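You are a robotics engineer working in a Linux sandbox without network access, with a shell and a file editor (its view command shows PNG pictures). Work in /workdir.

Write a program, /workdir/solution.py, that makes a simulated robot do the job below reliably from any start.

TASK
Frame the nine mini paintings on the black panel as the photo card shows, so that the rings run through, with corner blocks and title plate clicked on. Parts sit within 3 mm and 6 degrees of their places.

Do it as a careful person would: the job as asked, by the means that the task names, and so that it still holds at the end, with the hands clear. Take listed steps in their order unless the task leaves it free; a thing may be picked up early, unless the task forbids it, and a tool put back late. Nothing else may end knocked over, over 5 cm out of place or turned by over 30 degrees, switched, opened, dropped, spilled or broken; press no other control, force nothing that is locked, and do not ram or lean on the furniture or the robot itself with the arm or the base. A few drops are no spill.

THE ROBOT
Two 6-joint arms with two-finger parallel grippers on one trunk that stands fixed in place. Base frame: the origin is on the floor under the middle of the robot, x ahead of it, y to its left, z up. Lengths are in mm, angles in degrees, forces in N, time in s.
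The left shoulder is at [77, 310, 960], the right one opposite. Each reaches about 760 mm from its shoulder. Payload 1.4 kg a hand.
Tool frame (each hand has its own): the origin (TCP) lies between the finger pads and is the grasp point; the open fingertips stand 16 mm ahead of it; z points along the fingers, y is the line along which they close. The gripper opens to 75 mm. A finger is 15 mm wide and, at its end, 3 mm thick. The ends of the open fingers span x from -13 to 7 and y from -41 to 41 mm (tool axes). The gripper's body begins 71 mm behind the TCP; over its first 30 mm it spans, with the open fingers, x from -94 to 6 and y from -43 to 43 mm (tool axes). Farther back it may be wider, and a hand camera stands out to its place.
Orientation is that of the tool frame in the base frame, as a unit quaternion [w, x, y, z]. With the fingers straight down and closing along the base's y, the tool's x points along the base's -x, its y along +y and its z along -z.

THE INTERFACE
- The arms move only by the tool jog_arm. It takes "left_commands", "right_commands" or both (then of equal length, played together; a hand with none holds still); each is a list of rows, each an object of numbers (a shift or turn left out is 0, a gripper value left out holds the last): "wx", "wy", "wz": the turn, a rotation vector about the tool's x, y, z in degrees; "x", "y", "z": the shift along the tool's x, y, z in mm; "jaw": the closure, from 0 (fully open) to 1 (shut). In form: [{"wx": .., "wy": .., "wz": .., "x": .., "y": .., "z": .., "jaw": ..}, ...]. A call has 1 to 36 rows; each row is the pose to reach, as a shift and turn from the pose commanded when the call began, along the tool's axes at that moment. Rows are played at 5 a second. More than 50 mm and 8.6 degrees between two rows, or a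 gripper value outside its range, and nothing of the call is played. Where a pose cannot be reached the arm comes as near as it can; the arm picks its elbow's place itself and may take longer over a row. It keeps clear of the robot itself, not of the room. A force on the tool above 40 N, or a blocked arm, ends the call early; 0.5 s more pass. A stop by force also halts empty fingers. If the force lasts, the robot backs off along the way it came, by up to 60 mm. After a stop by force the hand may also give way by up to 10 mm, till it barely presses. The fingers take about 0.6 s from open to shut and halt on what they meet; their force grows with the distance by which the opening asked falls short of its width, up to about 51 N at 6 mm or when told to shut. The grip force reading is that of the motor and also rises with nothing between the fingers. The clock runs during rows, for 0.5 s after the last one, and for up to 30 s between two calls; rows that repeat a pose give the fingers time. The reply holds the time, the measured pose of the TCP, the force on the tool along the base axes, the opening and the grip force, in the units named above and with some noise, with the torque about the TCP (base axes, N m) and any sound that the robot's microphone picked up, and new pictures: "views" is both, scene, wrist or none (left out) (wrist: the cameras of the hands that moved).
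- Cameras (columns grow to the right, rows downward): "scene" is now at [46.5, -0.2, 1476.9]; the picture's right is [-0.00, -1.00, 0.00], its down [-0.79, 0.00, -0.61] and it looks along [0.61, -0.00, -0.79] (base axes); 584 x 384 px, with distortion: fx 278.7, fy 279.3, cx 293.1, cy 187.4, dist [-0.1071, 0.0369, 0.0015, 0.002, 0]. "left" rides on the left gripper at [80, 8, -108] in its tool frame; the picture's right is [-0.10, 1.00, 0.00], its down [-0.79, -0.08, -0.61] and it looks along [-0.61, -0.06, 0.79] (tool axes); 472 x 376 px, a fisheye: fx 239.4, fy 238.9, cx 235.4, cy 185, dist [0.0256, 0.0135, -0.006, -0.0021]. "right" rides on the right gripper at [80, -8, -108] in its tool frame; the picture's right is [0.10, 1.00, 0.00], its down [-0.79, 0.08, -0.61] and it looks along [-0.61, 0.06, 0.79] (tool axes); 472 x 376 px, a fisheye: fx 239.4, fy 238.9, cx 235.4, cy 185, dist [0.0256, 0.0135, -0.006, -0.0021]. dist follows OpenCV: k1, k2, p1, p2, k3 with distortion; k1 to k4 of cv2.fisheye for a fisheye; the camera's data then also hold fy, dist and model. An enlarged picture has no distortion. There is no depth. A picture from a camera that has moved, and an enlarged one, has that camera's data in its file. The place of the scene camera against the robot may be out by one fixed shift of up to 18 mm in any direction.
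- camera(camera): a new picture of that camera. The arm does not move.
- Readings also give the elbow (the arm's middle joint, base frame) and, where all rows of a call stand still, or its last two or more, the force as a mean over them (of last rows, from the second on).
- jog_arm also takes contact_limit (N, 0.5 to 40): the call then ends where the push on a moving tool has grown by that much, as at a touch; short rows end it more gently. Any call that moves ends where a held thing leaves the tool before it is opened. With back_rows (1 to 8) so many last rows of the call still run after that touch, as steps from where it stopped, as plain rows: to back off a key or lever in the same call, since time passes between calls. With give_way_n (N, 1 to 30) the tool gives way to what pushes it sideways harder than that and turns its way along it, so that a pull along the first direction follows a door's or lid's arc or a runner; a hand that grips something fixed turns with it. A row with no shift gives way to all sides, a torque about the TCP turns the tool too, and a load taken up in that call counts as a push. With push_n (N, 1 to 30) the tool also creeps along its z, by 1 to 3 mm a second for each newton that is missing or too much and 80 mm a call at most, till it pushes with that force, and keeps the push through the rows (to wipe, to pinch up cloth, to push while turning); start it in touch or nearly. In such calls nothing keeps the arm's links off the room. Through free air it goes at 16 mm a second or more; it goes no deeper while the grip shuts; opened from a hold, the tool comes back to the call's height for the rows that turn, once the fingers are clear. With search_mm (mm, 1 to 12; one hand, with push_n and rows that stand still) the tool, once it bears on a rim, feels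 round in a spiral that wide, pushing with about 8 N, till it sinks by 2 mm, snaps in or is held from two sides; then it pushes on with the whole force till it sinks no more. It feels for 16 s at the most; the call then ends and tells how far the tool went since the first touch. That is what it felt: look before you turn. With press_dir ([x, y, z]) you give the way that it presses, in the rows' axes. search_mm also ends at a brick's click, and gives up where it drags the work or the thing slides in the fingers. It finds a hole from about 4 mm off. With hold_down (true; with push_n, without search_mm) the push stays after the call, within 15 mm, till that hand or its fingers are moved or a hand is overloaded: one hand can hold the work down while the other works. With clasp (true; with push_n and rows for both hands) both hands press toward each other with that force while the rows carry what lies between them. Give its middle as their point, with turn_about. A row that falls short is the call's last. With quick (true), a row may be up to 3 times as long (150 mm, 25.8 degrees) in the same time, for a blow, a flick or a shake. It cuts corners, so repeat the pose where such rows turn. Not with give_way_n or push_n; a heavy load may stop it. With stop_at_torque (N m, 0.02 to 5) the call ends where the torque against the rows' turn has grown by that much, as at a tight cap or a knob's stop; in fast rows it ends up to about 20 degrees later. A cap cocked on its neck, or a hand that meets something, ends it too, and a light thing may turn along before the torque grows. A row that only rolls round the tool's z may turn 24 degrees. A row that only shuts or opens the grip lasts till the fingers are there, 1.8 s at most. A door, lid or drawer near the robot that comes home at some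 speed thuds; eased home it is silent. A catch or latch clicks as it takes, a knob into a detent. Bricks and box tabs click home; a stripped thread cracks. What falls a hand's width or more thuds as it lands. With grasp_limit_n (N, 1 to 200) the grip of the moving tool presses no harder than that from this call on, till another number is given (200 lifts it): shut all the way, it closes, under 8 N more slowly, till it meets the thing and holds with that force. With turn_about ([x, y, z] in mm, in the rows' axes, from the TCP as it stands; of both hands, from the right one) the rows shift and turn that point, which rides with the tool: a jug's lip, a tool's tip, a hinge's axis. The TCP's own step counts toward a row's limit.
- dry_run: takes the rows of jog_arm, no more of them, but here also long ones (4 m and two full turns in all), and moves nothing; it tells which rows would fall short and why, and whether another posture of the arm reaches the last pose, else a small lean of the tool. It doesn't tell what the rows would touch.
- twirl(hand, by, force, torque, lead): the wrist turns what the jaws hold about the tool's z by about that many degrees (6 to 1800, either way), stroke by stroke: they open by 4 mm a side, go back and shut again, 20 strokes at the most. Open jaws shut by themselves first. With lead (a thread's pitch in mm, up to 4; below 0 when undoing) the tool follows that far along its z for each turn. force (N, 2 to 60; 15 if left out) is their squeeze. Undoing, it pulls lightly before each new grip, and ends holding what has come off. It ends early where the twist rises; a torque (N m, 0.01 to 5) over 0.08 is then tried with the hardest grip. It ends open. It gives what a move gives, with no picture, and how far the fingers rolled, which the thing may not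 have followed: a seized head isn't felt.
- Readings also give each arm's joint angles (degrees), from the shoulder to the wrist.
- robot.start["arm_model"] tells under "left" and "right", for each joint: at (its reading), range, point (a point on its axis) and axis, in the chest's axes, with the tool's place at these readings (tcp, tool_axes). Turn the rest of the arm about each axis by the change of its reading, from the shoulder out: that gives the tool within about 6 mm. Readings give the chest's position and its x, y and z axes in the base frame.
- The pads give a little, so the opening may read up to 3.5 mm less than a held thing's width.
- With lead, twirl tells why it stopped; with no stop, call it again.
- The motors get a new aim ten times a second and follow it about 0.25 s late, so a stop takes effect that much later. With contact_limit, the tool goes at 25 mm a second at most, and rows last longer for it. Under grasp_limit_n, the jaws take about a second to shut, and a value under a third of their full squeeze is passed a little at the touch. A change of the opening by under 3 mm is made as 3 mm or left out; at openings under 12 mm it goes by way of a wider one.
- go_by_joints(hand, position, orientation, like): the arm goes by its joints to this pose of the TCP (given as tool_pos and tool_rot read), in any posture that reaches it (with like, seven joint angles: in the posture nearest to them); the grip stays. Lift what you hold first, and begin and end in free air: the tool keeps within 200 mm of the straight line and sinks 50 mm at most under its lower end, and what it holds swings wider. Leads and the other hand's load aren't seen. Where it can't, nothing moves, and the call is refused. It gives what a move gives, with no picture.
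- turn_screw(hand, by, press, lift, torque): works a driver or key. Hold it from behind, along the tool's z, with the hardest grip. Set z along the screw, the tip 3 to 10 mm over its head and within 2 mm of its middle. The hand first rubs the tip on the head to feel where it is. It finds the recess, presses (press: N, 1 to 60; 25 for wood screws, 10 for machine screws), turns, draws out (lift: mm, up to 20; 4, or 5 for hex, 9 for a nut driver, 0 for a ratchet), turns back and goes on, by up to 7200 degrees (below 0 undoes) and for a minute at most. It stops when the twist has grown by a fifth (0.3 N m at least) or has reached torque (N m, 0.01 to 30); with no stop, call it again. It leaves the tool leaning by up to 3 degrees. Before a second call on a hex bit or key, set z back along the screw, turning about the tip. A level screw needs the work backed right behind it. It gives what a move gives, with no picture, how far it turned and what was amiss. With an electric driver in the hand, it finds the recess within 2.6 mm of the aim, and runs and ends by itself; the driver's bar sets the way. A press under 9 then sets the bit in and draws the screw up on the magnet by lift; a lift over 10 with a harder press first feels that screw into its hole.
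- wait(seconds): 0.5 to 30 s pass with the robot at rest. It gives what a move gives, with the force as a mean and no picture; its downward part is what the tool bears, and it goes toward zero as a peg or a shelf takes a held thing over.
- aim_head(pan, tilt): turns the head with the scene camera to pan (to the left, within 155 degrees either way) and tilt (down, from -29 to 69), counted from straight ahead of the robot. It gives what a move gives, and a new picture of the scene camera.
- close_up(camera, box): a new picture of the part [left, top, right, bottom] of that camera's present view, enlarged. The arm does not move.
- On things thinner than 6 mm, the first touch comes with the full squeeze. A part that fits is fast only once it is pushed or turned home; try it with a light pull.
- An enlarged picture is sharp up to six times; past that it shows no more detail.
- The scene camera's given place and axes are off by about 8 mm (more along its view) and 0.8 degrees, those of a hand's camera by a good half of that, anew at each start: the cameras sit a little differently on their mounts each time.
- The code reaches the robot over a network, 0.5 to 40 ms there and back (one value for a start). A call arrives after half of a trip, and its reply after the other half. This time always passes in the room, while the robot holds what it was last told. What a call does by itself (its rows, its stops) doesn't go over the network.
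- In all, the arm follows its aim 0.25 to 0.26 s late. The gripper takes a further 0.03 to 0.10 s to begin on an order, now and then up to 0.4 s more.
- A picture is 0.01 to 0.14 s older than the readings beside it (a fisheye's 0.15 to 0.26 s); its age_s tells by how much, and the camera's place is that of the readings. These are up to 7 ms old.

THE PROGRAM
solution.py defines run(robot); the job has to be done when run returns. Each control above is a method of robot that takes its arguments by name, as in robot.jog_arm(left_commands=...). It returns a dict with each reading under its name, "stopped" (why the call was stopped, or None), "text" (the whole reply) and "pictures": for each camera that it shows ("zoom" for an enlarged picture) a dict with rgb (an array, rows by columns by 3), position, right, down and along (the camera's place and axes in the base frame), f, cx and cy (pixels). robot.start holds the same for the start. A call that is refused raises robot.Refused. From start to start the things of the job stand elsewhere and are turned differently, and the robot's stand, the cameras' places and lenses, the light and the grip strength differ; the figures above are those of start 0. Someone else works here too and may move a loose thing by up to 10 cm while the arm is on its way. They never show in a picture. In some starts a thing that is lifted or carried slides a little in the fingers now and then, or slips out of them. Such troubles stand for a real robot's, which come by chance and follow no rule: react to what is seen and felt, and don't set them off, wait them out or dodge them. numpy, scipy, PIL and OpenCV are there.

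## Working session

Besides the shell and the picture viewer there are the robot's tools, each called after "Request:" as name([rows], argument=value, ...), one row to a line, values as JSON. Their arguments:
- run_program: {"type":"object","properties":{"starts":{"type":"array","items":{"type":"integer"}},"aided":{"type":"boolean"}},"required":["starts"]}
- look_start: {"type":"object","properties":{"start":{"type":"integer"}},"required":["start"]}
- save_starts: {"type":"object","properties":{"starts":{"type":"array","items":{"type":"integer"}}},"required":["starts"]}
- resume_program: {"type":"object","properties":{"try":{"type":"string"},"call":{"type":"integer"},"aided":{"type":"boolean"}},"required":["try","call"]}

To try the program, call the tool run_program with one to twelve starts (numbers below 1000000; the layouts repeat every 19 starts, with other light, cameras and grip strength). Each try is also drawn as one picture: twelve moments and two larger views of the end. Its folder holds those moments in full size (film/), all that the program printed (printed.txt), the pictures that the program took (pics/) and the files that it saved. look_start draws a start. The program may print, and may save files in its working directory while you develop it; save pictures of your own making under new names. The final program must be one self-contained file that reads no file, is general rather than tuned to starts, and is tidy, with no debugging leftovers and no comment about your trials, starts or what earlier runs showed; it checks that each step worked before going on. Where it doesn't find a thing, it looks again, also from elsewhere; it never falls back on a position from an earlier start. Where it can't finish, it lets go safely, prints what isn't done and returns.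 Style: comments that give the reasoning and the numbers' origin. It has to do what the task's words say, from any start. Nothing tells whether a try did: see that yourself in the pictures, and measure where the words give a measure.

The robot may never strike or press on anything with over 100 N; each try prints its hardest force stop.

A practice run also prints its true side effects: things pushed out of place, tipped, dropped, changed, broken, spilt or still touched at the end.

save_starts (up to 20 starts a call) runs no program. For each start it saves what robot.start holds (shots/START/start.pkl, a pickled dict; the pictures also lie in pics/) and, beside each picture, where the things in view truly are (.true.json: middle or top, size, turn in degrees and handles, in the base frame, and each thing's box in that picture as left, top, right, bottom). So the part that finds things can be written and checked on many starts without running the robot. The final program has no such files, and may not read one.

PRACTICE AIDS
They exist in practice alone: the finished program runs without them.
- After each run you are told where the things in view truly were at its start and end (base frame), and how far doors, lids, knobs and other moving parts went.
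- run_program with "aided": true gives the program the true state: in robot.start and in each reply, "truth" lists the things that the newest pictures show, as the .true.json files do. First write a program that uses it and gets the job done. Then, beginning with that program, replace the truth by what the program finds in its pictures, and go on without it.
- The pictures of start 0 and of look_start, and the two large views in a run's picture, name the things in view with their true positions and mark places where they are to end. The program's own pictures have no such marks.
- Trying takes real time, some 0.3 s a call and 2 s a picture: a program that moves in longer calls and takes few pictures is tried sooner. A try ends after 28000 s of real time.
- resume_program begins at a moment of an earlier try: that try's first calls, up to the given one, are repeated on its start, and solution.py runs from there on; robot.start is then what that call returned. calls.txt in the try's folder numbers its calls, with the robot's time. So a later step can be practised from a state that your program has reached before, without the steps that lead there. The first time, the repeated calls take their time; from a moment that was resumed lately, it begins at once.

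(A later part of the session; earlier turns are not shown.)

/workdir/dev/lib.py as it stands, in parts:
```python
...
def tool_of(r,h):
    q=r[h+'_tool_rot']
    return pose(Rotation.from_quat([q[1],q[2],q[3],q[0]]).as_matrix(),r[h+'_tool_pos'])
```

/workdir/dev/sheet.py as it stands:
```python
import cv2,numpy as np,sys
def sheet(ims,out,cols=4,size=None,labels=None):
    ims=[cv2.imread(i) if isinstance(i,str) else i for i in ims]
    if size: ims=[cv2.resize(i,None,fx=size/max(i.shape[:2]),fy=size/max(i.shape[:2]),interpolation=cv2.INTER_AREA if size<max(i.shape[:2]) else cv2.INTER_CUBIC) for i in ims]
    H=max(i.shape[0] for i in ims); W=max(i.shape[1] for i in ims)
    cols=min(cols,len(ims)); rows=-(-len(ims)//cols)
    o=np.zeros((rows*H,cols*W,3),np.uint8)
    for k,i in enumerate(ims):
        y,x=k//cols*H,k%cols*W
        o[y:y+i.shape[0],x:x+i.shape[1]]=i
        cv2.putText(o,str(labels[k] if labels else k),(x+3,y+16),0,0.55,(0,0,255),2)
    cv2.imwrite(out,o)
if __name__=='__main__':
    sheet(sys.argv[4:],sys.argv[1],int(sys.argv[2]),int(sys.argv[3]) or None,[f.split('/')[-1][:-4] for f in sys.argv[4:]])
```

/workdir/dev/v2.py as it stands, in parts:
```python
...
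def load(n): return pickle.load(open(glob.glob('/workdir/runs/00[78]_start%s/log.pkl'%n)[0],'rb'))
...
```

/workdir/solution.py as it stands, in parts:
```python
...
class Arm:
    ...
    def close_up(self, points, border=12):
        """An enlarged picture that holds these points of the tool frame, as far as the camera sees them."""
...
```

View /workdir/view/a.jpg

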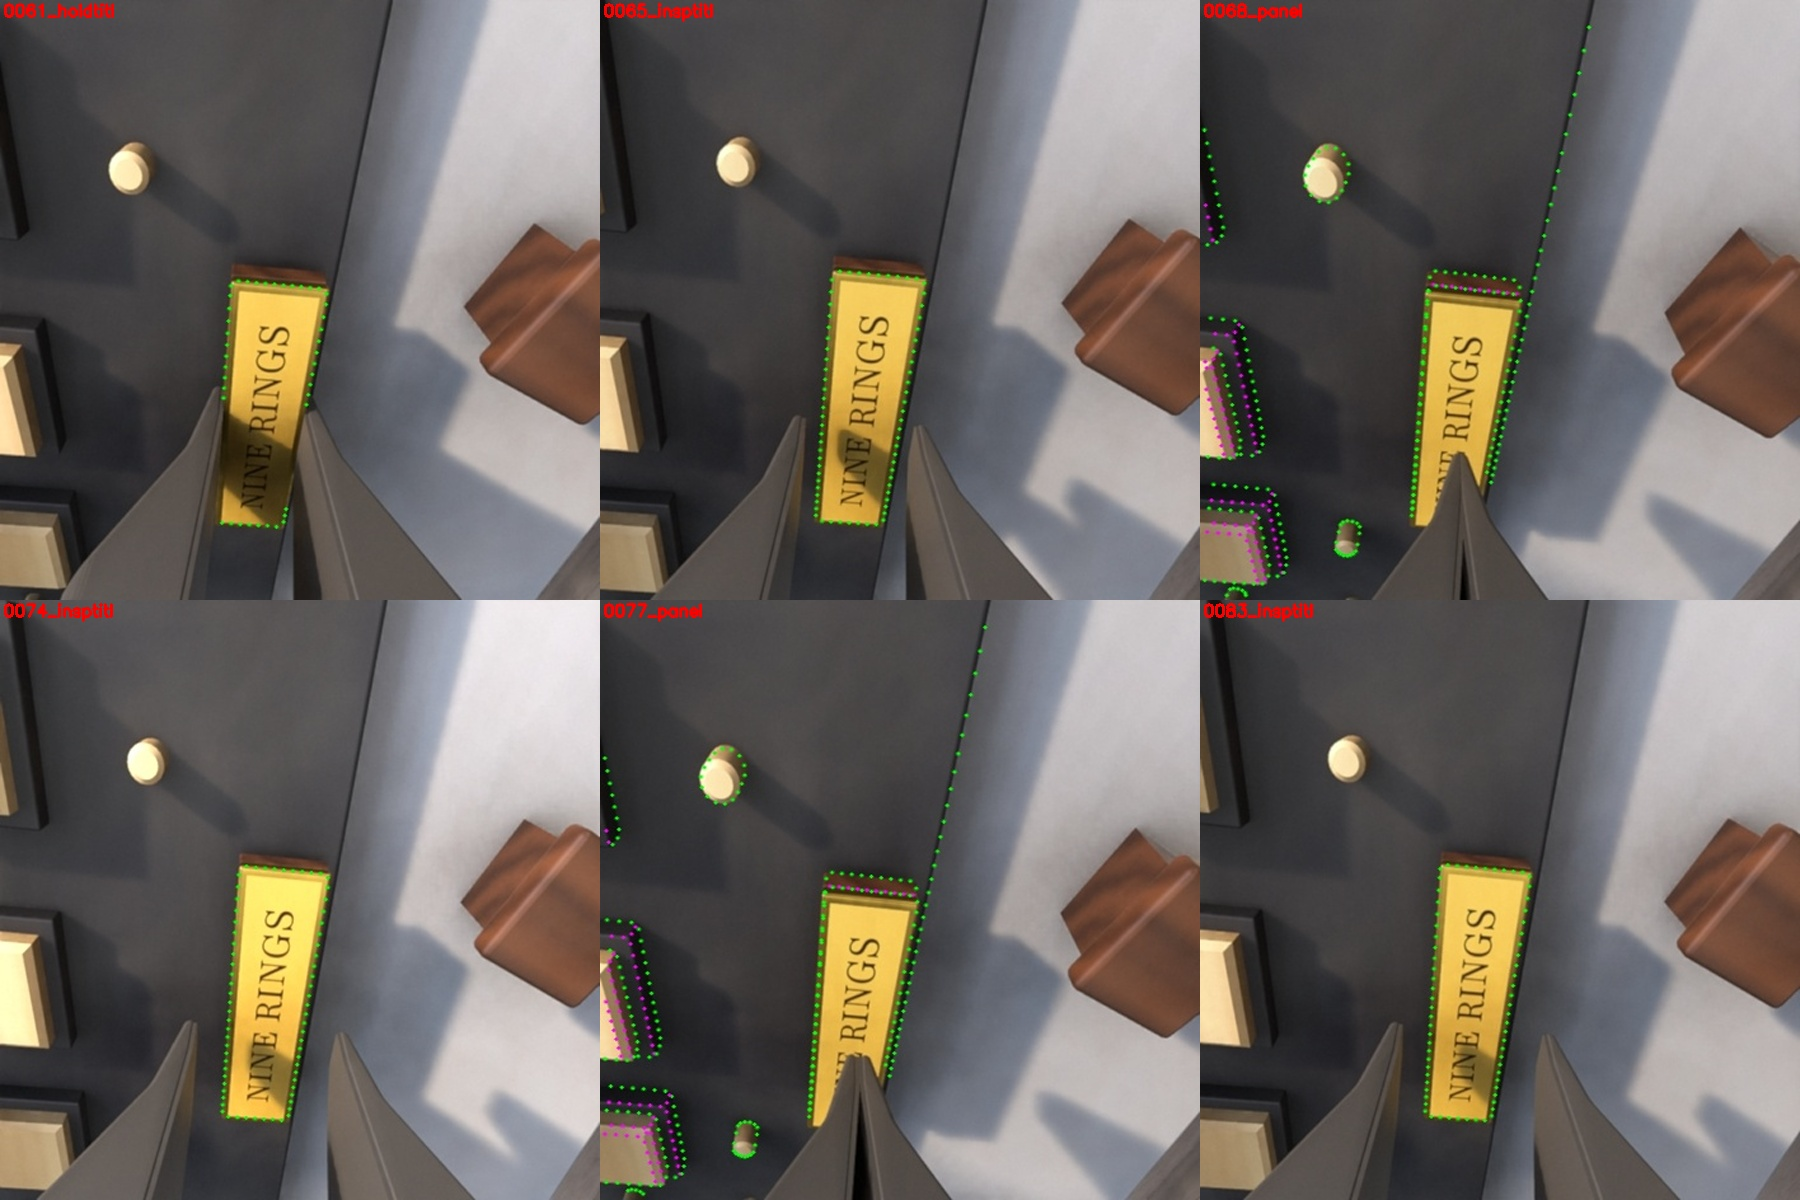

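```bash
cd /workdir && for r in runs/01[67]* runs/02[57]*; do [ -f $r/trace.txt ] && grep -h "SITS title\|PRESS title" $r/trace.txt | sed -e 's/  */ /g' | cut -c1-100 | sed "s/^/${r#runs/}/" ; done; cat dev/lib.py | head -40; cat dev/dbg.py | head -80
```

```text
016_start39 76 92 SITS title plate True s0.78 n174/3 0.78[ 0.1 -0.1 0.8 -0.3 -0.6 0.2] 0.77[ 0. -0.1 1.2 -1. -0
016_start39 82 99 PRESS title plate True
016_start47 165 198 SITS title plate True s0.78 n178/3 0.78[ 0.5 0.1 -0.3 -0.3 -3.3 -0.3] 0.75[ 0.4 -0.2 0.9 -2
016_start47 177 212 SITS title plate True s0.36 n168/3 0.36[-1.2 -0.4 -3.6 -0. -1. 0. ] 0.32[-1. -0.1 -2.8 -0.2
016_start47 177 212 PRESS title plate False
016_start47 180 220 SITS title plate None s0.22 n194/3 0.09[ 0.2 -0.1 2.3 -0.2 0.1 0.1] 0.09[ 0.3 -0.2 1.7 0.1 
016_start50 84 91 SITS title plate True s0.76 n205/3 0.76[-0.2 1. -1.2 1.5 -0.5 -0.7] 0.76[-0.2 1. -1.1 1.3 -0.
016_start50 90 97 PRESS title plate True
016_start52 222 252 SITS title plate True s0.74 n219/3 0.74[-0. 0.3 0.5 0.4 -0.2 -0. ] 0.74[-0. 0.4 0.4 0.5 -0.
016_start52 228 258 PRESS title plate True
017_start42 72 76 SITS title plate True s0.90 n80/3 0.90[-0.2 0.6 -0.8 -1.9 -0.1 0.3] 0.90[-0.2 0.6 -0.8 -1.9 -
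017_start42 78 84 PRESS title plate True
017_start44 144 159 SITS title plate True s0.82 n82/3 0.80[ 0. -0.1 -1.7 -3.6 0.7 0.1] 0.80[-0. -0.1 -1.7 -3.6 
017_start44 150 168 PRESS title plate True
017_start46 56 69 SITS title plate True s0.51 n71/3 0.50[ 0.4 0.8 -0.2 -0.4 -0.7 1.4] 0.51[ 0.6 0.9 -0. 0.5 -0.
017_start46 62 77 PRESS title plate True
017_start48 55 66 SITS title plate True s0.87 n78/3 0.87[ 0.1 0.1 -1.2 0. 0.3 0.1] 0.81[ 0.1 0.8 -1.1 -1.8 0.4 
017_start48 61 74 PRESS title plate True
017_start49 818 1017 SITS title plate True s0.83 n81/3 0.81[ 0. 1.5 -1.8 0.1 0. 0. ] 0.82[ 0. 1.5 -1.8 0.1 0. 0
017_start49 824 1025 PRESS title plate True
025_start42 105 153 SITS title plate True s0.90 n78/3 0.88[ 0.2 -0.2 -0.1 -0.4 0.1 0.2] 0.90[ 0.2 0.5 0.1 -2.3 
025_start42 111 161 PRESS title plate True
025_start54 169 202 SITS title plate True s0.90 n80/3 0.90[ 0.8 -0.8 2.2 -0.7 0.7 0.4] 0.89[ 0.8 -0.8 2.2 -0.7 
025_start54 175 210 PRESS title plate False
025_start54 179 222 SITS title plate False s0.85 n82/3 0.66[-0.2 1.6 -1.9 1.5 0.4 -0.1] 0.70[-0.1 1.2 -0.7 -0.4
025_start54 207 247 SITS title plate True s0.95 n84/3 0.93[ 0.3 0.2 2. 1.1 0.1 -0.1] 0.95[ 0.3 -0.1 2.8 -0.2 0.
025_start54 213 255 PRESS title plate True
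025_start55 83 102 SITS title plate True s0.95 n59/3 0.95[ 0.2 -0.5 0.4 -0. 0.3 -0.2] 0.83[-0.1 1. 2.2 1.3 0.1 
025_start55 89 110 PRESS title plate True
027_start42 94 134 SITS title plate True s0.91 n79/3 0.88[-0. -0.1 -0.1 -0.4 -0. -0.4] 0.91[-0. 0.6 0.1 -2.3 0.
027_start42 100 142 PRESS title plate True
027_start51 65 76 SITS title plate True s0.83 n81/3 0.83[ 0.5 -0.7 2.9 -1.1 -0.3 0.3] 0.83[ 0.5 -0.8 2.9 -1.1 -
027_start51 71 84 PRESS title plate False
027_start51 74 87 SITS title plate True s0.86 n80/3 0.86[ 0.5 -0.7 2.4 -0.9 -0.3 0.3] 0.86[ 0.6 -0.7 2.3 -0.9 -
027_start51 80 94 PRESS title plate False
027_start51 83 97 SITS title plate True s0.86 n81/3 0.86[ 0.3 -0.8 2.4 -1. 0.4 0.4] 0.86[ 0.3 -0.8 2.4 -1. 0.4 
027_start51 89 105 PRESS title plate False
027_start54 196 235 SITS title plate True s0.90 n78/3 0.90[ 0.1 0.6 -1.3 -1.5 0.2 0.2] 0.90[ 0.1 0.6 -1.4 -1.5 
027_start54 202 243 PRESS title plate True
027_start55 96 113 SITS title plate True s0.95 n57/3 0.95[-0.1 -0.2 0.1 -0.2 -0.1 -0.4] 0.83[-0.2 0. 2. 2.7 -0.
027_start55 102 121 PRESS title plate True
import glob,pickle,json,sys,time
for _f in sorted(glob.glob('/workdir/src/*.py')):
    exec(compile(open(_f).read(),_f,'exec'))
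from sheet import sheet
np.set_printoptions(suppress=True,linewidth=170,precision=2)
def draw(view,items,others=(),scale=1.0):
    im=cv2.resize(view.image[:,:,::-1].astype(np.uint8),None,fx=scale,fy=scale,interpolation=cv2.INTER_CUBIC)
    for shape,frame in items:
        e=Edges(view,shape,frame,[o for o in others if o[1] is not frame],spacing=5)
        for p,r in zip(e.pixels,e.rim):
            cv2.circle(im,tuple(int(v) for v in np.round(((p+0.5)*scale-0.5)*16)),14,(0,255,0) if r else (255,0,255),-1,cv2.LINE_AA,4)
    return im
def tool_of(r,h):
    q=r[h+'_tool_rot']
    return pose(Rotation.from_quat([q[1],q[2],q[3],q[0]]).as_matrix(),r[h+'_tool_pos'])
"""debug wrapper: traces and overlays; solution.py = exec of src + this"""
import os,traceback
np.set_printoptions(suppress=True,linewidth=250,precision=1)
_LOG=[]; _OUT=open('trace.txt','w'); _N=[0]; _T0=time.time()
STD=('clock','left_','right_','left j','right j','chest','head pan')
def _say(*a): print('%4d %5.0f'%(len(_LOG),_CLK[0]),*a,file=_OUT,flush=True)
_CLK=[0]
def _draw(view,items,others=()):
    im=np.ascontiguousarray(view.image[:,:,::-1].astype(np.uint8))
    for shape,frame in items:
        e=Edges(view,shape,frame,[o for o in others if o[1] is not frame],spacing=7)
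        for p,r in zip(e.pixels,e.rim):
            cv2.circle(im,tuple(int(v) for v in np.round(p*16)),14,(0,255,0) if r else (255,0,255),-1,cv2.LINE_AA,4)
    return im
class Rec:
    def __init__(s,robot): s._r=robot; s.start=robot.start; s.Refused=robot.Refused
    def __getattr__(s,n):
        def f(**k):
            r=getattr(s._r,n)(**k); _CLK[0]=r.get('clock',_CLK[0])
            _LOG.append(dict(name=n,args=k,reply={a:b for a,b in r.items() if a!='pictures'}))
            for p in r.get('pictures',{}).values(): p['call']=len(_LOG)
            if n in('jog_arm','wait'):
                ex=[l[:200] for l in r['text'].split('\n') if l and not l.startswith(STD)]
                if ex: _say('   !',ex)
            return r
        return f
_FITS=[]; _refine=refine
def refine(shape,frame,view,spread,others=(),*a,**k):
    f=_refine(shape,frame,view,spread,others,*a,**k); _FITS.append((f,shape,view,others)); return f
_vinit=View.__init__
def _vi(s,picture,*a,**k): _vinit(s,picture,*a,**k); s.picture=picture
View.__init__=_vi
_CASES=[]
def _wrap(cls,name,before=None,after=None):
    old=getattr(cls,name)
    def f(s,*a,**k):
        c=before(s,*a,**k) if before else None
        r=None
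        try: r=old(s,*a,**k); return r
        finally:
            if after: after(s,c,r,*a,**k)
    setattr(cls,name,f)
def _best(tag,near=None):
    if not _FITS: return ''
    f,shape,view,others=max(_FITS,key=lambda x:x[0].support) if near is None else min(_FITS,key=lambda x:sum(apart(x[0].pose,near)))
    os.makedirs('ov',exist_ok=True)
    cv2.imwrite('ov/%04d_%s.jpg'%(view.picture.get('call',0),tag),_draw(view,[(shape,f.pose)],others))
    _CASES.append(dict(tag=tag,call=view.picture.get('call',0),pic={k:(cv2.imencode('.png',v)[1] if k=='rgb' else v) for k,v in view.picture.items()},camera=view.camera,pose=f.pose,support=f.support,screens=view.screens if False else None,opening=_LOG and {h:[e for e in _LOG if 'left_grip_width' in e['reply']][-1]['reply'][h+'_grip_width'] for h in('left','right')}))
    return 's%.2f n%d/%d'%(f.support,f.count,len(_FITS))
def _clr(*a,**k): _FITS.clear()
def _tag(shape): return next((k.name[:4] for k in KINDS if k.shape is shape),'panel')
def _b_loc(s,view,shape,frames,*a): _FITS.clear(); return None,s.arm.tool(),frames[0][0]
_SEEN=[]
def _a_loc(s,c,r,view,shape,frames,*a):
    if r is not None: _SEEN.append(dict(call=len(_LOG),arm=s.arm.name,tag=_tag(shape),reading=s.arm.reading,tool=s.arm.tool(),before=c[1],thing=r,mount=s.arm.mount,load=bool(s.arm.load)))
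    _say('  loc',_tag(shape),_best(_tag(shape)),'NONE' if r is None else 'arm %s thing %s'%(twist_between(c[1],s.arm.tool()),twist_between(c[2],r)))
_wrap(Hand,'locate',_b_loc,_a_loc)
def _b_ld(s,p,**k): _FITS.clear(); return s.arm.hold
_wrap(Hand,'find_load',_b_ld,lambda s,c,r,p,**k:_say('  load',_best('hold'+_tag(s.arm.load.shape),s.arm.hold),twist_between(c,s.arm.hold),'w',s.arm.opening))
_wrap(Hand,'look_at_seat',None,lambda s,c,r,g:r is not None and _say('   seat',twist_between(np.eye(4),inverse(s.bench.panel@g)@s.arm.tool()@s.arm.hold),'zmax %.1f'%r[:,2].max()))
def _a_sits(s,c,r,p):
    _FITS[:]=[f for f in _FITS if f[1] is p.shape]
    _say('  SITS',p,r,_best('insp'+_tag(p.shape)),*['%.2f%s'%(f[0].support,twist_between(p.pose,f[0].pose)) for f in _FITS[:3]])
_wrap(Hand,'sits',None,_a_sits)
_wrap(Hand,'press',None,lambda s,c,r,p:_say('  PRESS',p,p.clicked))
_wrap(Hand,'slide_panel',lambda s,st,*a:_say('SLIDE',s.arm.name,s.bench.panel[:3,3],'to',st[:3,3]))
_wrap(Job,'revisit',lambda s,p:_say('REVISIT',p,p.seat))
_wrap(Bench,'identify',None,lambda s,c,r,v,p:r or _say('  identify changed',p))
_wrap(Bench,'holes_show',None,lambda s,c,r,v,p,f:r and r>-.25 and _say('  holes %.2f'%r))
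_HOME=[]
def _a_home(s,c,r,sv,p,fit):
    _HOME.append('%s%d:%.2f/%.1f/%.1f%s'%(p.kind.name[:2],p.seat,s.score(sv,p.kind,fit),*apart(fit.pose,p.pose),'' if r else '!!'))
_wrap(Bench,'seems_home',None,_a_home)
_wrap(Bench,'review',None,lambda s,c,r,sv,*a:(_HOME and _say('  home',*_HOME),_HOME.clear()))
_tinit=Trouble.__init__
def _ti(s,*a): _tinit(s,*a); _say('TROUBLE',*a)
Trouble.__init__=_ti
_wrap(Hand,'lower',None,lambda s,c,r,*a,**k:_say('  lower short',r if r is None else round(r,1),'F',s.arm.force))
_wrap(Hand,'shut',None,lambda s,c,r,w,q:_say('  shut',w,s.arm.opening))
_wrap(Arm,'find_fingers',_clr,lambda s,c,r:_say('mount',s.name,_best('mount'),twist_between(s.mount,inverse(r.pose)@s.mount)))
```

View /workdir/runs/027_start51/film/02_71s.png

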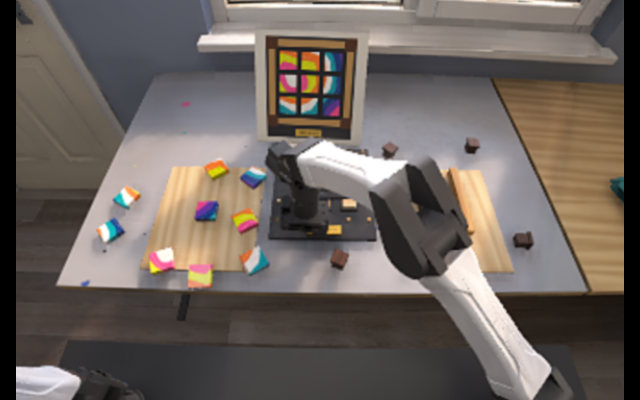

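```bash
cd /workdir && cat build.sh && mkdir -p exp && cat > exp/base.py <<'EOF'
import numpy as np, cv2, math
from scipy.spatial.transform import Rotation as R
np.set_printoptions(suppress=True,precision=1,linewidth=200)
class A:
    def __init__(s,robot,h): s.r,s.h,s.rep=robot,h,robot.start
    def rot(s):
        w,x,y,z=s.rep[s.h+'_tool_rot']; return R.from_quat([x,y,z,w]).as_matrix()
    def go(s,d,n=3,jaw=None,tag='',**o):
        v=s.rot().T@np.array(d,float)
        rows=[dict(zip('xyz',map(float,v*(k+1)/n))) for k in range(n)]
        if jaw is not None:
            for r in rows: r['jaw']=jaw
        s.rep=s.r.jog_arm(**{s.h+'_commands':rows},**o)
        print(tag,np.array(s.rep[s.h+'_tool_pos']),np.array(s.rep[s.h+'_wrist_force']),s.rep.get('heard'),s.rep['stopped'],[l for l in s.rep['text'].split('\n') if l and not l.startswith(('clock','left_','right_','left j','right j','chest','head pan'))])
    def push(s,f,n=8,**o):
        s.go((0,0,0),n,tag='push',push_n=f,press_dir=[float(-v) for v in s.rot()[2]],**o)
    def shot(s,name,box):
        s.r.wait(seconds=0.7)
        p=s.r.close_up(camera=s.h,box=box)['pictures']['zoom']; cv2.imwrite(name+'.png',p['rgb'][:,:,::-1])
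EOF
cat exp/base.py - > solution.py <<'EOF'
def run(robot):
    a=A(robot,'right')
    y=a.rot()[:,1]; y[2]=0
    def look(tag):
        a.go(130*y,6,jaw=0); a.shot(tag+'w',[0,0,472,376]); a.shot(tag,[20,130,150,300]); a.go(-130*y,6,jaw=1)
    look('before')
    along=np.cross(y,[0,0,1.]); print(along)
    for e in (25,-25):
        a.go(e*along); a.go((0,0,-18),4); a.push(30); a.go((0,0,28),4); a.go(-e*along)
    look('after')
EOF
```

```text
#!/bin/sh
# ./build.sh      -> final solution.py ; ./build.sh dbg -> with tracing
cd /workdir
python3 - "$@" <<'P'
import glob,sys
s='\n\n'.join(open(f).read().strip('\n')+'\n' for f in sorted(glob.glob('src/*.py')))
if len(sys.argv)>1:
    s+='\n\nimport time,pickle\n'+open('dev/dbg.py').read()
    for f in sys.argv[2:]: s+='\n'+open(f).read()
open('solution.py','w').write(s)
P
```

Request:
resume_program(try="027_start51", call=89)

```text
start 51: the program ran to its end; ended at 131 s after 22 calls; force stops 0; side effects: np corner on the floor; np back is still touched; picture: runs/028_start51/film.png
truly, at the start (base frame, mm): backing panel middle [568.0, -10.0, 754.0], turned -90.0 degrees; mini painting middle [326.0, 259.0, 754.0], turned 94.0 degrees; mini painting middle [626.0, 277.0, 757.0], turned -52.0 degrees; mini painting middle [599.0, 173.0, 757.0], turned 141.0 degrees; mini painting middle [357.0, 354.0, 757.0], turned -69.0 degrees; mini painting middle [467.0, 177.0, 757.0], turned 32.0 degrees; mini painting middle [437.0, 510.0, 748.0], turned -43.0 degrees; mini painting middle [536.0, 503.0, 748.0], turned -116.0 degrees; mini painting middle [364.0, 143.0, 756.0], turned -53.0 degrees; mini painting middle [492.0, 276.0, 757.0], turned 92.0 degrees; frame rail middle [533.0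, -210.0, 762.0], turned 0.0 degrees; frame rail middle [533.0, -260.0, 762.0], turned 0.0 degrees; frame rail middle [533.0, -310.0, 762.0], turned 0.0 degrees; frame rail middle [533.0, -360.0, 762.0], turned 0.0 degrees; corner block middle [420.0, -493.0, 755.0], turned 83.0 degrees; corner block middle [727.0, -444.0, 757.0], turned 174.0 degrees
truly, at the end (base frame, mm): backing panel middle [422.0, 0.0, 754.0], turned -92.0 degrees; mini painting middle [326.0, 259.0, 754.0], turned 94.0 degrees; mini painting middle [626.0, 277.0, 757.0], turned -52.0 degrees; mini painting middle [599.0, 173.0, 757.0], turned 141.0 degrees; mini painting middle [357.0, 354.0, 757.0], turned -69.0 degrees; mini painting middle [467.0, 177.0, 757.0], turned 32.0 degrees; mini painting middle [437.0, 510.0, 748.0], turned -43.0 degrees; mini painting middle [536.0, 503.0, 748.0], turned -116.0 degrees; mini painting middle [331.0, 161.0, 754.0], turned -81.0 degrees; mini painting middle [492.0, 276.0, 757.0], turned 92.0 degrees; frame rail middle [533.0, -210.0, 762.0], turned 0.0 degrees; frame rail middle [533.0, -260.0, 762.0], turned 0.0 degrees; frame rail middle [533.0, -310.0, 762.0], turned 0.0 degrees; frame rail middle [533.0, -360.0, 762.0], turned 0.0 degrees; corner block middle [420.0, -493.0, 755.0], turned 83.0 degrees; corner block middle [727.0, -444.0, 757.0], turned 174.0 degrees
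 [305.3  -7.  788.9] [ 1.6  1.1 -1. ] None None []
 [437.3 -17.2 792.8] [1.7 0.8 0.6] None None []
[ 0.1  1.  -0. ]
 [439.4   7.  793. ] [ 1.1  1.  -0.5] None None []
 [446.2   9.2 780.2] [ 1.1 -0.6  4.8] None None []
push [446.9   7.  763.3] [-2.2 -1.9 27. ] None None []
 [448.9   8.6 773.5] [ 0.6 -0.8  0.7] None None []
 [447.4 -12.5 773.6] [3.9 1.4 0.2] None None []
 [446.5 -38.4 774.2] [3.3 1.  1.5] None None []
 [447.  -38.9 766.2] [ 1.  -0.6 17.5] None None []
push [444.7 -41.3 761. ] [-1.1 -1.3 28. ] None None []
 [446.7 -41.  770.9] [2.  0.6 0.1] None None []
 [446.9 -20.1 772.1] [-1.1 -1.   0.9] None None []
 [336.8  -0.6 778.9] [8.1 0.4 0.3] thud None ['heard: thud']
 [380.6 -13.1 772.8] [-15.5   5.9  19.3] None None []
```

```bash
cd /workdir/dev && python3 - <<'EOF'
from lib import *
L=pickle.load(open('../runs/027_start51/log.pkl','rb'))['log']
for i in range(56,90):
    e=L[i-1]; r=e['reply']
    if e['name']=='jog_arm':
        t=tool_of(r,'right'); print(i,t[:3,3],'z',t[:3,2],'y',t[:3,1],np.array(r['right_wrist_force']),np.array(r['right_moment']),{k:v for k,v in e['args'].items() if 'comm' not in k and k!='press_dir'})
EOF
ls ../runs/028_start51; python3 sheet.py ../view/a.jpg 2 700 ../runs/028_start51/beforew.png ../runs/028_start51/before.png
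```

```text
58 [435.7 -15.7 774.8] z [-0.01  0.04 -1.  ] y [-1.    0.1   0.02] [-1.  -0.4 -0.7] [0.   0.03 0.02] {'contact_limit': 8}
59 [435.1 -14.4 774.2] z [-0.01  0.04 -1.  ] y [-1.    0.09  0.01] [2.5 1.9 6.5] [ 0.18  0.07 -0.04] {'contact_limit': 8}
62 [434.7 -14.6 770.9] z [-0.01  0.04 -1.  ] y [-1.    0.09  0.02] [-1.2 -1.5  0.2] [-0.01  0.06  0.  ] {}
63 [436.2 -13.9 792.8] z [-0.01  0.04 -1.  ] y [-1.    0.09  0.01] [1.3 1.3 0.1] [0.02 0.01 0.03] {}
66 [434.5 -15.6 797. ] z [-0.    0.18 -0.98] y [-1.    0.09  0.02] [0.  0.2 0.4] [0.   0.01 0.01] {}
69 [435.7 -15.4 786.9] z [-0.01  0.19 -0.98] y [-1.    0.09  0.03] [1.5 1.1 2.8] [0.01 0.02 0.01] {}
70 [434.6 -16.5 781.9] z [-0.01  0.18 -0.98] y [-1.    0.09  0.03] [-1.8 -0.2 26.9] [-0.07  0.01  0.01] {'push_n': 26}
71 [437.  -16.8 792.3] z [-0.01  0.19 -0.98] y [-1.    0.09  0.03] [ 0.  -0.2 -0.1] [-0.01 -0.06  0.03] {}
72 [435.3 -10.8 795.3] z [-0.01  0.01 -1.  ] y [-1.    0.09  0.02] [1.8 0.2 0.3] [-0.02  0.03  0.03] {}
75 [434.5 -15.3 796.4] z [-0.01  0.19 -0.98] y [-1.    0.09  0.03] [-1.4 -0.9 -0.1] [-0.04 -0.03  0.02] {}
78 [435.4 -15.5 786.6] z [-0.01  0.18 -0.98] y [-1.    0.09  0.03] [-0.6  0.5  0.5] [-0.01  0.    0.  ] {}
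79 [433.1 -17.4 780.4] z [-0.02  0.18 -0.98] y [-1.    0.09  0.03] [-1.8 -0.2 29.1] [-0.14  0.    0.02] {'push_n': 30}
80 [436.  -16.2 789.4] z [-0.01  0.18 -0.98] y [-1.    0.09  0.03] [-1.1 -0.5 -0.2] [0.02 0.02 0.02] {}
81 [434.  -10.9 795.8] z [-0.01  0.02 -1.  ] y [-1.    0.09  0.01] [ 1.2 -0.1  0.6] [-0.02 -0.01 -0.01] {}
84 [435.9 -16.3 794. ] z [-0.01  0.18 -0.98] y [-1.    0.09  0.03] [-2.4 -1.7 -0.5] [-0.03 -0.01  0.01] {}
87 [436.  -16.  786.5] z [-0.02  0.18 -0.98] y [-1.    0.09  0.03] [-2.1 -1.6  1. ] [0.01 0.   0.02] {}
88 [434.1 -18.  780.3] z [-0.02  0.18 -0.98] y [-1.    0.09  0.04] [-2.3 -0.5 29.4] [-0.1   0.    0.04] {'push_n': 30}
89 [435.9 -17.5 789.1] z [-0.02  0.18 -0.98] y [-1.    0.09  0.04] [0.1 0.  0.2] [ 0.    0.   -0.03] {}
after.png
afterw.png
before.png
beforew.png
calls.txt
film
film.png
pics
printed.txt
solution.py
```

View /workdir/view/a.jpg

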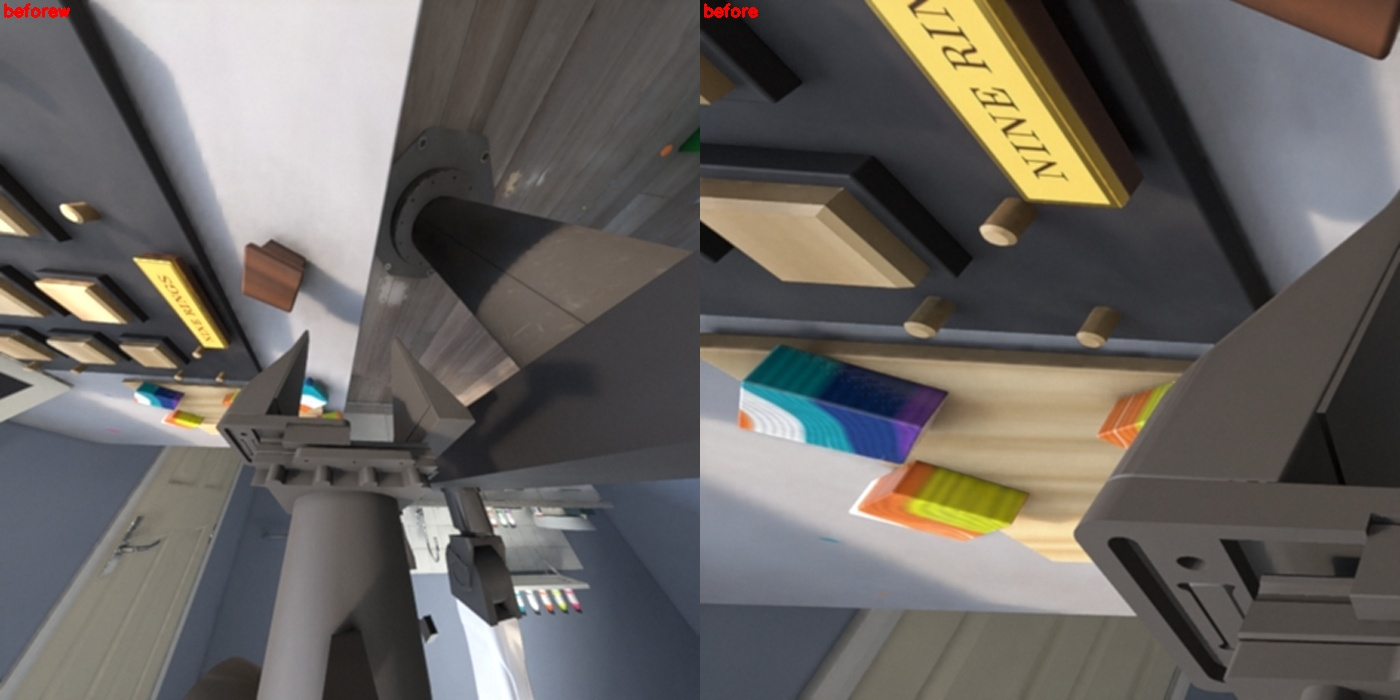

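```bash
cd /workdir && cat exp/base.py - > solution.py <<'EOF'
def run(robot):
    a=A(robot,'right')
    a.push(15,6)
    for k in range(2):
        for d in ((3,0),(-3,0),(0,3),(0,-3)):
            v=a.rot().T@np.array([*d,0.])*(k+1)
            rows=[dict(zip('xyz',map(float,v*s))) for s in (0.5,1,1,0.5,0,0)]
            a.rep=robot.jog_arm(right_commands=rows,push_n=20,press_dir=[float(-v) for v in a.rot()[2]])
            print(d,k,np.array(a.rep['right_tool_pos']),np.array(a.rep['right_wrist_force']),a.rep.get('heard'),a.rep['stopped'])
    a.push(30)
    a.go((0,0,50),5)
    a.shot('after',[150,100,330,300])
EOF
```

```text
(no output)
```

Request:
resume_program(try="027_start51", call=87)

```text
start 51: the program ran to its end; ended at 122 s after 13 calls; force stops 0; side effects: none; picture: runs/029_start51/film.png
truly, at the start (base frame, mm): backing panel middle [568.0, -10.0, 754.0], turned -90.0 degrees; mini painting middle [326.0, 259.0, 754.0], turned 94.0 degrees; mini painting middle [626.0, 277.0, 757.0], turned -52.0 degrees; mini painting middle [599.0, 173.0, 757.0], turned 141.0 degrees; mini painting middle [357.0, 354.0, 757.0], turned -69.0 degrees; mini painting middle [467.0, 177.0, 757.0], turned 32.0 degrees; mini painting middle [437.0, 510.0, 748.0], turned -43.0 degrees; mini painting middle [536.0, 503.0, 748.0], turned -116.0 degrees; mini painting middle [364.0, 143.0, 756.0], turned -53.0 degrees; mini painting middle [492.0, 276.0, 757.0], turned 92.0 degrees; frame rail middle [533.0, -210.0, 762.0], turned 0.0 degrees; frame rail middle [533.0, -260.0, 762.0], turned 0.0 degrees; frame rail middle [533.0, -310.0, 762.0], turned 0.0 degrees; frame rail middle [533.0, -360.0, 762.0], turned 0.0 degrees;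 corner block middle [420.0, -493.0, 755.0], turned 83.0 degrees; corner block middle [727.0, -444.0, 757.0], turned 174.0 degrees
truly, at the end (base frame, mm): backing panel middle [568.0, -10.0, 754.0], turned -90.0 degrees; mini painting middle [326.0, 259.0, 754.0], turned 94.0 degrees; mini painting middle [626.0, 277.0, 757.0], turned -52.0 degrees; mini painting middle [599.0, 173.0, 757.0], turned 141.0 degrees; mini painting middle [357.0, 354.0, 757.0], turned -69.0 degrees; mini painting middle [467.0, 177.0, 757.0], turned 32.0 degrees; mini painting middle [437.0, 510.0, 748.0], turned -43.0 degrees; mini painting middle [536.0, 503.0, 748.0], turned -116.0 degrees; mini painting middle [364.0, 143.0, 756.0], turned -53.0 degrees; mini painting middle [492.0, 276.0, 757.0], turned 92.0 degrees; frame rail middle [533.0, -210.0, 762.0], turned 0.0 degrees; frame rail middle [533.0, -260.0, 762.0], turned 0.0 degrees; frame rail middle [533.0, -310.0, 762.0], turned 0.0 degrees; frame rail middle [533.0, -360.0, 762.0], turned 0.0 degrees; corner block middle [420.0, -493.0, 755.0], turned 83.0 degrees; corner block middle [727.0, -444.0, 757.0], turned 174.0 degrees
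push [435.7 -16.4 784.4] [-2.  -2.  13.2] None None []
(3, 0) 0 [435.5 -16.9 783.2] [-1.5  0.2 21.7] None None
(-3, 0) 0 [435.5 -16.9 783.1] [-2.8 -1.2 19.4] None None
(0, 3) 0 [435.5 -17.  783.2] [-1.6  0.3 19.9] None None
(0, -3) 0 [435.6 -16.9 783.2] [-3.3 -0.5 20.5] None None
(3, 0) 1 [435.3 -16.7 783.2] [-2.8 -0.6 19.4] None None
(-3, 0) 1 [435.6 -17.  783.1] [-3.3  0.6 19.7] None None
(0, 3) 1 [435.7 -17.  783.1] [-1.3  0.3 21.2] None None
(0, -3) 1 [435.4 -16.7 783.1] [-2.  -0.7 20.6] None None
push [433.6 -18.1 779.7] [-2.8 -0.5 28.7] None None []
 [436.5 -18.5 811.4] [ 0.9 -0.7 -0.2] None None []
```

```bash
cd /workdir/dev && ls ../runs/028_start51/pics | tail -12; python3 - <<'EOF'
import json,glob
for f in sorted(glob.glob('../runs/028_start51/pics/*zoom.json'))[-4:]:
    print(f,json.load(open(f)))
EOF
sed -n 1,245p ../src/20_vision.py
```

```text
109_zoom.json
109_zoom.png
111_zoom.json
111_zoom.png
128_zoom.json
128_zoom.png
130_zoom.json
130_zoom.png
../runs/028_start51/pics/109_zoom.json {'position': [307.9, -105.3, 878.7], 'right': [-0.9997, -0.0095, 0.0223], 'down': [0.0104, 0.6644, 0.7473], 'along': [-0.022, 0.7473, -0.6641], 'f': 110.1, 'cx': 235.8, 'cy': 235.8, 'age_s': 0.176}
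../runs/028_start51/pics/111_zoom.json {'position': [307.9, -105.4, 878.7], 'right': [-0.9997, -0.0095, 0.0223], 'down': [0.0104, 0.6644, 0.7473], 'along': [-0.022, 0.7473, -0.6641], 'f': 455.9, 'cx': 627.3, 'cy': 143.8, 'age_s': 0.174}
../runs/028_start51/pics/128_zoom.json {'position': [325.1, -100.9, 866.6], 'right': [-0.9932, -0.0127, -0.1154], 'down': [-0.0958, 0.6514, 0.7527], 'along': [0.0655, 0.7586, -0.6482], 'f': 110.1, 'cx': 235.8, 'cy': 235.8, 'age_s': 0.192}
../runs/028_start51/pics/130_zoom.json {'position': [325.1, -100.9, 866.6], 'right': [-0.9932, -0.0128, -0.1153], 'down': [-0.0958, 0.6514, 0.7527], 'along': [0.0654, 0.7586, -0.6483], 'f': 455.9, 'cx': 627.3, 'cy': 143.8, 'age_s': 0.193}
# ----------------------------------------------------------------------------
# Pictures, and fitting a shape's edges to them.
# ----------------------------------------------------------------------------

def given_pose(picture):
    """The camera pose that comes with a picture."""
    u, _, vt = np.linalg.svd(np.array([picture['right'], picture['down'], picture['along']]).T)
    return pose(u @ vt, picture['position'])


def sample(image, pixels):
    flat = pixels.reshape(-1, 2).astype(np.float32)
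    rows = -(-len(flat) // 1024)
    padded = np.zeros((rows * 1024, 2), np.float32)
    padded[:len(flat)] = flat
    values = cv2.remap(image, padded.reshape(rows, 1024, 2), None, cv2.INTER_LINEAR,
                       borderMode=cv2.BORDER_REPLICATE)
    return values.reshape(rows * 1024, -1)[:len(flat)].reshape(*pixels.shape[:-1], -1)


class View:
    """A picture, its lens, the camera's pose, and the robot's own parts in it."""

    def __init__(self, picture, camera, screens=()):
        self.image = picture['rgb'].astype(np.float32)
        self.height, self.width = self.image.shape[:2]
        self.f = picture['f']
        self.focal = np.array([picture['f'], picture.get('fy', picture['f'])])
        self.centre = np.array([picture['cx'], picture['cy']])
        self.lens, self.dist = picture.get('model'), picture.get('dist')
        self.camera = camera
        self.screens = list(screens)  # (shape, pose in the camera's frame, margin)
        self.slopes = {}
        self.heed = np.ones((self.height, self.width), np.float32)

    def project(self, points):
        local = transform(inverse(self.camera), points)
        flat = local[..., :2] / np.maximum(local[..., 2:], 1e-3)
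        square = np.minimum((flat ** 2).sum(axis=-1, keepdims=True), 1e6)
        if self.lens == 'fisheye':
            radius = np.sqrt(square) + 1e-9
            angle = np.minimum(np.arctan(radius), 1.35)
            flat = flat / radius * angle * np.polyval([*self.dist[3::-1], 1], angle ** 2)
        elif self.lens:
            flat = flat * (1 + self.dist[0] * square + self.dist[1] * square ** 2)
        return flat * self.focal + self.centre

    def rays(self, pixels):
        """Lines of sight through pixels of a picture without distortion."""
        flat = (np.asarray(pixels, float) - self.centre) / self.focal
        return np.concatenate([flat, np.ones_like(flat[..., :1])], axis=-1) @ self.camera[:3, :3].T

    def on_level(self, pixels, z):
        rays, eye = self.rays(pixels), self.camera[:3, 3]
        return eye + rays * (z - eye[2]) / np.minimum(rays[..., 2:], -1e-3)

    def inside(self, pixels, border=3):
        result = ((pixels >= border) & (pixels <= (self.width - 1 - border, self.height - 1 - border))).all(axis=-1)
        if self.lens == 'fisheye':  # its corners are dark beyond about one radian
            result &= np.linalg.norm((pixels - self.centre) / self.focal, axis=-1) < 1.0
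        return result

    def hidden(self, points, others=()):
        """Which points lie behind the robot's parts or the (shape, pose) pairs in `others`."""
        eye = self.camera[:3, 3]
        screens = [(s, self.camera @ p, m) for s, p, m in self.screens] + [(s, p, 0.0) for s, p in others]
        result = np.zeros(len(points), bool)
        if len(points):
            # Stopping short keeps a point from being hidden by what it rests on.
            short = points + 1.5 * unit(eye - points)
            for shape, frame, margin in screens:
                back = inverse(frame)
                result |= shape.hides(transform(back, eye), transform(back, short), margin)
        return result

    def outline(self, shape, frame):
        """The pixels that a shape covers."""
        mask = np.zeros((self.height, self.width), np.uint8)
        for solid in shape.solids:
            corners = np.clip(self.project(transform(frame, solid.hull())), -3000, 3000)
            cv2.fillConvexPoly(mask, cv2.convexHull(np.round(corners * 8).astype(np.int32)), 1, shift=3)
        return mask > 0

    def explain(self, things):
        """Marks the edges of known things. They count little toward anything else."""
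        self.heed[:] = 1
        for shape, frame in things:
            edges = Edges(self, shape, frame, [thing for thing in things if thing[1] is not frame], spacing=3.0)
            for (x, y) in np.round(edges.pixels).astype(int):
                self.heed[y - 1:y + 2, x - 1:x + 2] = 0.15

    def flat(self, frame, width, height, step):
        """The colours of a rectangle about a frame's origin, with its y upward."""
        x, y = (np.arange(step / 2 - side / 2, side / 2, step) for side in (width, height))
        points = transform(frame, np.dstack([*np.meshgrid(x, -y), np.zeros((len(y), len(x)))]))
        pixels = self.project(points)
        blur = np.clip(0.4 * length(pixels[0, 1] - pixels[0, 0]), 0.3, 10)
        return sample(cv2.GaussianBlur(self.image, (0, 0), blur), pixels)

    def slope(self, blur):
        """Colour gradients, scaled so that a step of one grey level gives one."""
        if blur not in self.slopes:
            smooth = cv2.GaussianBlur(self.image, (0, 0), blur)
            scale = math.sqrt(2 * np.pi * (blur ** 2 + 1)) / 8
            self.slopes[blur] = [cv2.Sobel(smooth, -1, dx, 1 - dx, scale=scale) for dx in (1, 0)]
        return self.slopes[blur]


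class Edges:
    """The points on a shape's edges that one view should show."""

    def __init__(self, view, shape, frame, others, spacing=6.0, border=3):
        eye = transform(inverse(frame), view.camera[:3, 3])
        points, along, weights, rim, out = shape.edges_seen(eye, spacing / view.f)
        world = transform(frame, points)
        keep = view.inside(view.project(world), border)
        keep &= (world - view.camera[:3, 3]) @ view.camera[:3, 2] > 10
        keep[keep] = ~view.hidden(world[keep], others)
        self.view, self.points, self.rim, self.weights = view, world[keep], rim[keep], weights[keep]
        self.yellow, self.pixels = shape.yellow, view.project(self.points)
        self.tangents = unit(view.project(self.points + 0.1 * along[keep] @ frame[:3, :3].T) - self.pixels)
        self.normals = self.tangents[:, ::-1] * (1, -1)
        outward = view.project(self.points + 0.1 * out[keep] @ frame[:3, :3].T) - self.pixels
        self.normals *= np.sign((self.normals * outward).sum(axis=1, keepdims=True) + 1e-12)

    def across(self, offsets):
        return self.pixels[:, None] + offsets[None, :, None] * self.normals[:, None]

    def colours(self, offsets):
        line = self.across(offsets)
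        return sample(self.view.image, np.stack([line + k * self.tangents[:, None] for k in range(-2, 3)])).mean(axis=0)

    def steps(self, reach):
        """Colour steps across the edges: their offsets in pixels and their clearness, 0 to 1."""
        offsets, colours = np.arange(-reach, reach + 1), self.colours(np.arange(-reach - 2, reach + 3))
        change = np.linalg.norm(colours[:, 2:] - colours[:, :-2], axis=2)
        before, here, after = change[:, :-2], change[:, 1:-1], change[:, 2:]
        peak = (here > before) & (here >= after) & self.view.inside(self.across(offsets), 1)
        fine = 0.5 * (before - after) / np.minimum(before - 2 * here + after, -1e-6)
        # The grain gives steps of about 6 levels. Sharpening puts a weak echo two
        # pixels beside each strong step; it is no edge.
        echo = here < 0.4 * cv2.dilate(here, np.ones((1, 7), np.uint8))
        clear = here ** 2 / (here ** 2 + 14.0 ** 2)
        if self.yellow:  # hue is blurred over some 3 pixels
            clear *= ramp(tints(self.colours(offsets - 3), self.colours(offsets + 3))[1], 0.05, 0.3)
        return offsets + np.clip(fine, -0.5, 0.5), np.where(peak & ~echo, clear, 0)

    def jacobian(self, pivot):
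        """Pixels across each edge for a shift (mm) and a turn about the pivot (degrees)."""
        by_shift = np.column_stack([((self.view.project(self.points + 0.05 * axis) - self.pixels)
                                     * self.normals).sum(axis=1) / 0.05 for axis in np.eye(3)])
        return np.hstack([by_shift, np.radians(np.cross(self.points - pivot, by_shift))])


class Fit:
    """A fitted pose, the share of its edges that was found, and how sure it is."""

    def __init__(self, frame, support=0.0, count=0, covariance=None):
        self.pose, self.support, self.count = frame, support, count
        self.covariance = np.eye(6) * 1e4 if covariance is None else covariance


def refine(shape, frame, view, spread, others=(), reaches=(10, 5, 3, 3), pivot=None, prior=None):
    """Moves a shape until its edges lie on the picture's edges.

    `spread` holds how far the prior pose may be off: three shifts and three
    turns about the pivot, along the base axes.
    """
    prior = frame if prior is None else prior
    anchor = transform(inverse(prior), prior[:3, 3] if pivot is None else pivot)
    stiffness = np.diag(1 / np.asarray(spread, float) ** 2)
    result = Fit(frame)
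    for reach in reaches:
        edges, centre = Edges(view, shape, frame, others), transform(frame, anchor)
        if len(edges.points) < 8:
            return Fit(frame)
        jacobian, (offsets, clear) = edges.jacobian(centre), edges.steps(reach)
        weights = edges.weights * sample(view.heed, edges.pixels)[:, 0]
        # Up to a third of a thing's edges may fall on those of known things by chance.
        whole = max(weights.sum(), 0.7 * edges.weights.sum())
        drift = np.r_[centre - transform(prior, anchor), rotation_vector(frame[:3, :3] @ prior[:3, :3].T)]
        step, rows = np.zeros(6), np.arange(len(weights))
        for width in np.geomspace(reach / 1.5, max(0.8, reach / 5), 7):
            misses = offsets - (jacobian @ step)[:, None]
            votes = clear * np.exp(-0.5 * (misses / width) ** 2)
            best = votes.argmax(axis=1)
            # Neighbouring points err together, so each counts as 1.5 px of error.
            trust = weights * votes[rows, best] / max(1.5, width) ** 2
            normal = jacobian.T @ (jacobian * trust[:, None]) + stiffness
            step += np.linalg.solve(normal, jacobian.T @ (trust * misses[rows, best]) - stiffness @ (drift + step))
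        frame = shift(*step[:3]) @ turn_about(step[3:], centre) @ frame
        found = (clear * np.exp(-0.5 * ((offsets - (jacobian @ step)[:, None]) / 1.2) ** 2)).max(axis=1)
        result = Fit(frame, float(weights @ found / whole), len(weights), np.linalg.inv(normal))
    return result


def edge_scores(view, pixels, normals, weights, blur):
    """Mean clearness of the edges across the normals, for each row of pixels."""
    across, down = (sample(s, pixels) for s in view.slope(blur))
    nx, ny = normals[..., :1], normals[..., 1:]
    right = ((across * nx + down * ny) ** 2).sum(axis=-1)
    wrong = ((across * ny - down * nx) ** 2).sum(axis=-1)
    clear = right / (right + 3 * wrong + 25.0 ** 2) * view.inside(pixels, 1)
    return (clear * sample(view.heed, pixels)[..., 0]) @ weights / weights.sum()


def moved_scores(view, shape, frame, moves, others=(), blur=1.2):
    """How well a shape lies on edges after each of these shifts."""
    edges = Edges(view, shape, frame, others, spacing=4.0)
    if len(edges.points) < 8:
        return np.zeros(len(moves))
    some = slice(None, None, 1 + len(edges.points) // 90)
    return edge_scores(view, view.project(edges.points[some] + moves[:, None]), edges.normals[some], edges.weights[some], blur)


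def slide_guesses(shape, frame, view, others, angle, count=3, rolls=(0,), scales=(1,)):
    """Poses that lay the shape on edges when it is slid over the picture by up to `angle`."""
    edges = Edges(view, shape, frame, others, spacing=9.0, border=0)
    if len(edges.points) < 8:
        return [frame]
    some = slice(None, None, 1 + len(edges.points) // 160)
    points, normals, weights = edges.points[some], edges.normals[some], edges.weights[some]
    eye, middle = view.camera[:3, 3], points.mean(axis=0)
    ray = unit(middle - eye)
    first = unit(np.cross(ray, view.camera[:3, 1]))
    second = np.cross(ray, first)
    stride = max(angle / 10, math.degrees(2.5 / view.f))
    blur = round(min(5.0, max(1.5, 0.6 * math.radians(stride) * view.f)))
    ticks = np.arange(-math.ceil(angle / stride), math.ceil(angle / stride) + 1) * stride
    grid = np.array([(a, b) for a in ticks for b in ticks if math.hypot(a, b) <= angle + stride / 2])
    swings = Rotation.from_rotvec(np.radians(grid @ [first, second])).as_matrix()
    found = []
    for roll, scale in itertools.product(rolls, scales):
        change = shift(*(middle - eye) * (scale - 1)) @ turn_about(ray * roll, eye)
        moved = np.einsum('nij,pj->npi', swings, transform(change, points) - eye) + eye
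        scores = edge_scores(view, view.project(moved), normals, weights, blur)
        found += [(scores[i], grid[i], pose(swings[i], eye - swings[i] @ eye) @ change)
                  for i in np.argsort(-scores)[:25]]
    chosen = []
    for _, place, change in sorted(found, key=lambda item: -item[0]):
        if len(chosen) < count and all(length(place - other) > 1.5 * stride for other, _ in chosen):
            chosen.append((place, change))
    return [change @ frame for _, change in chosen]
```

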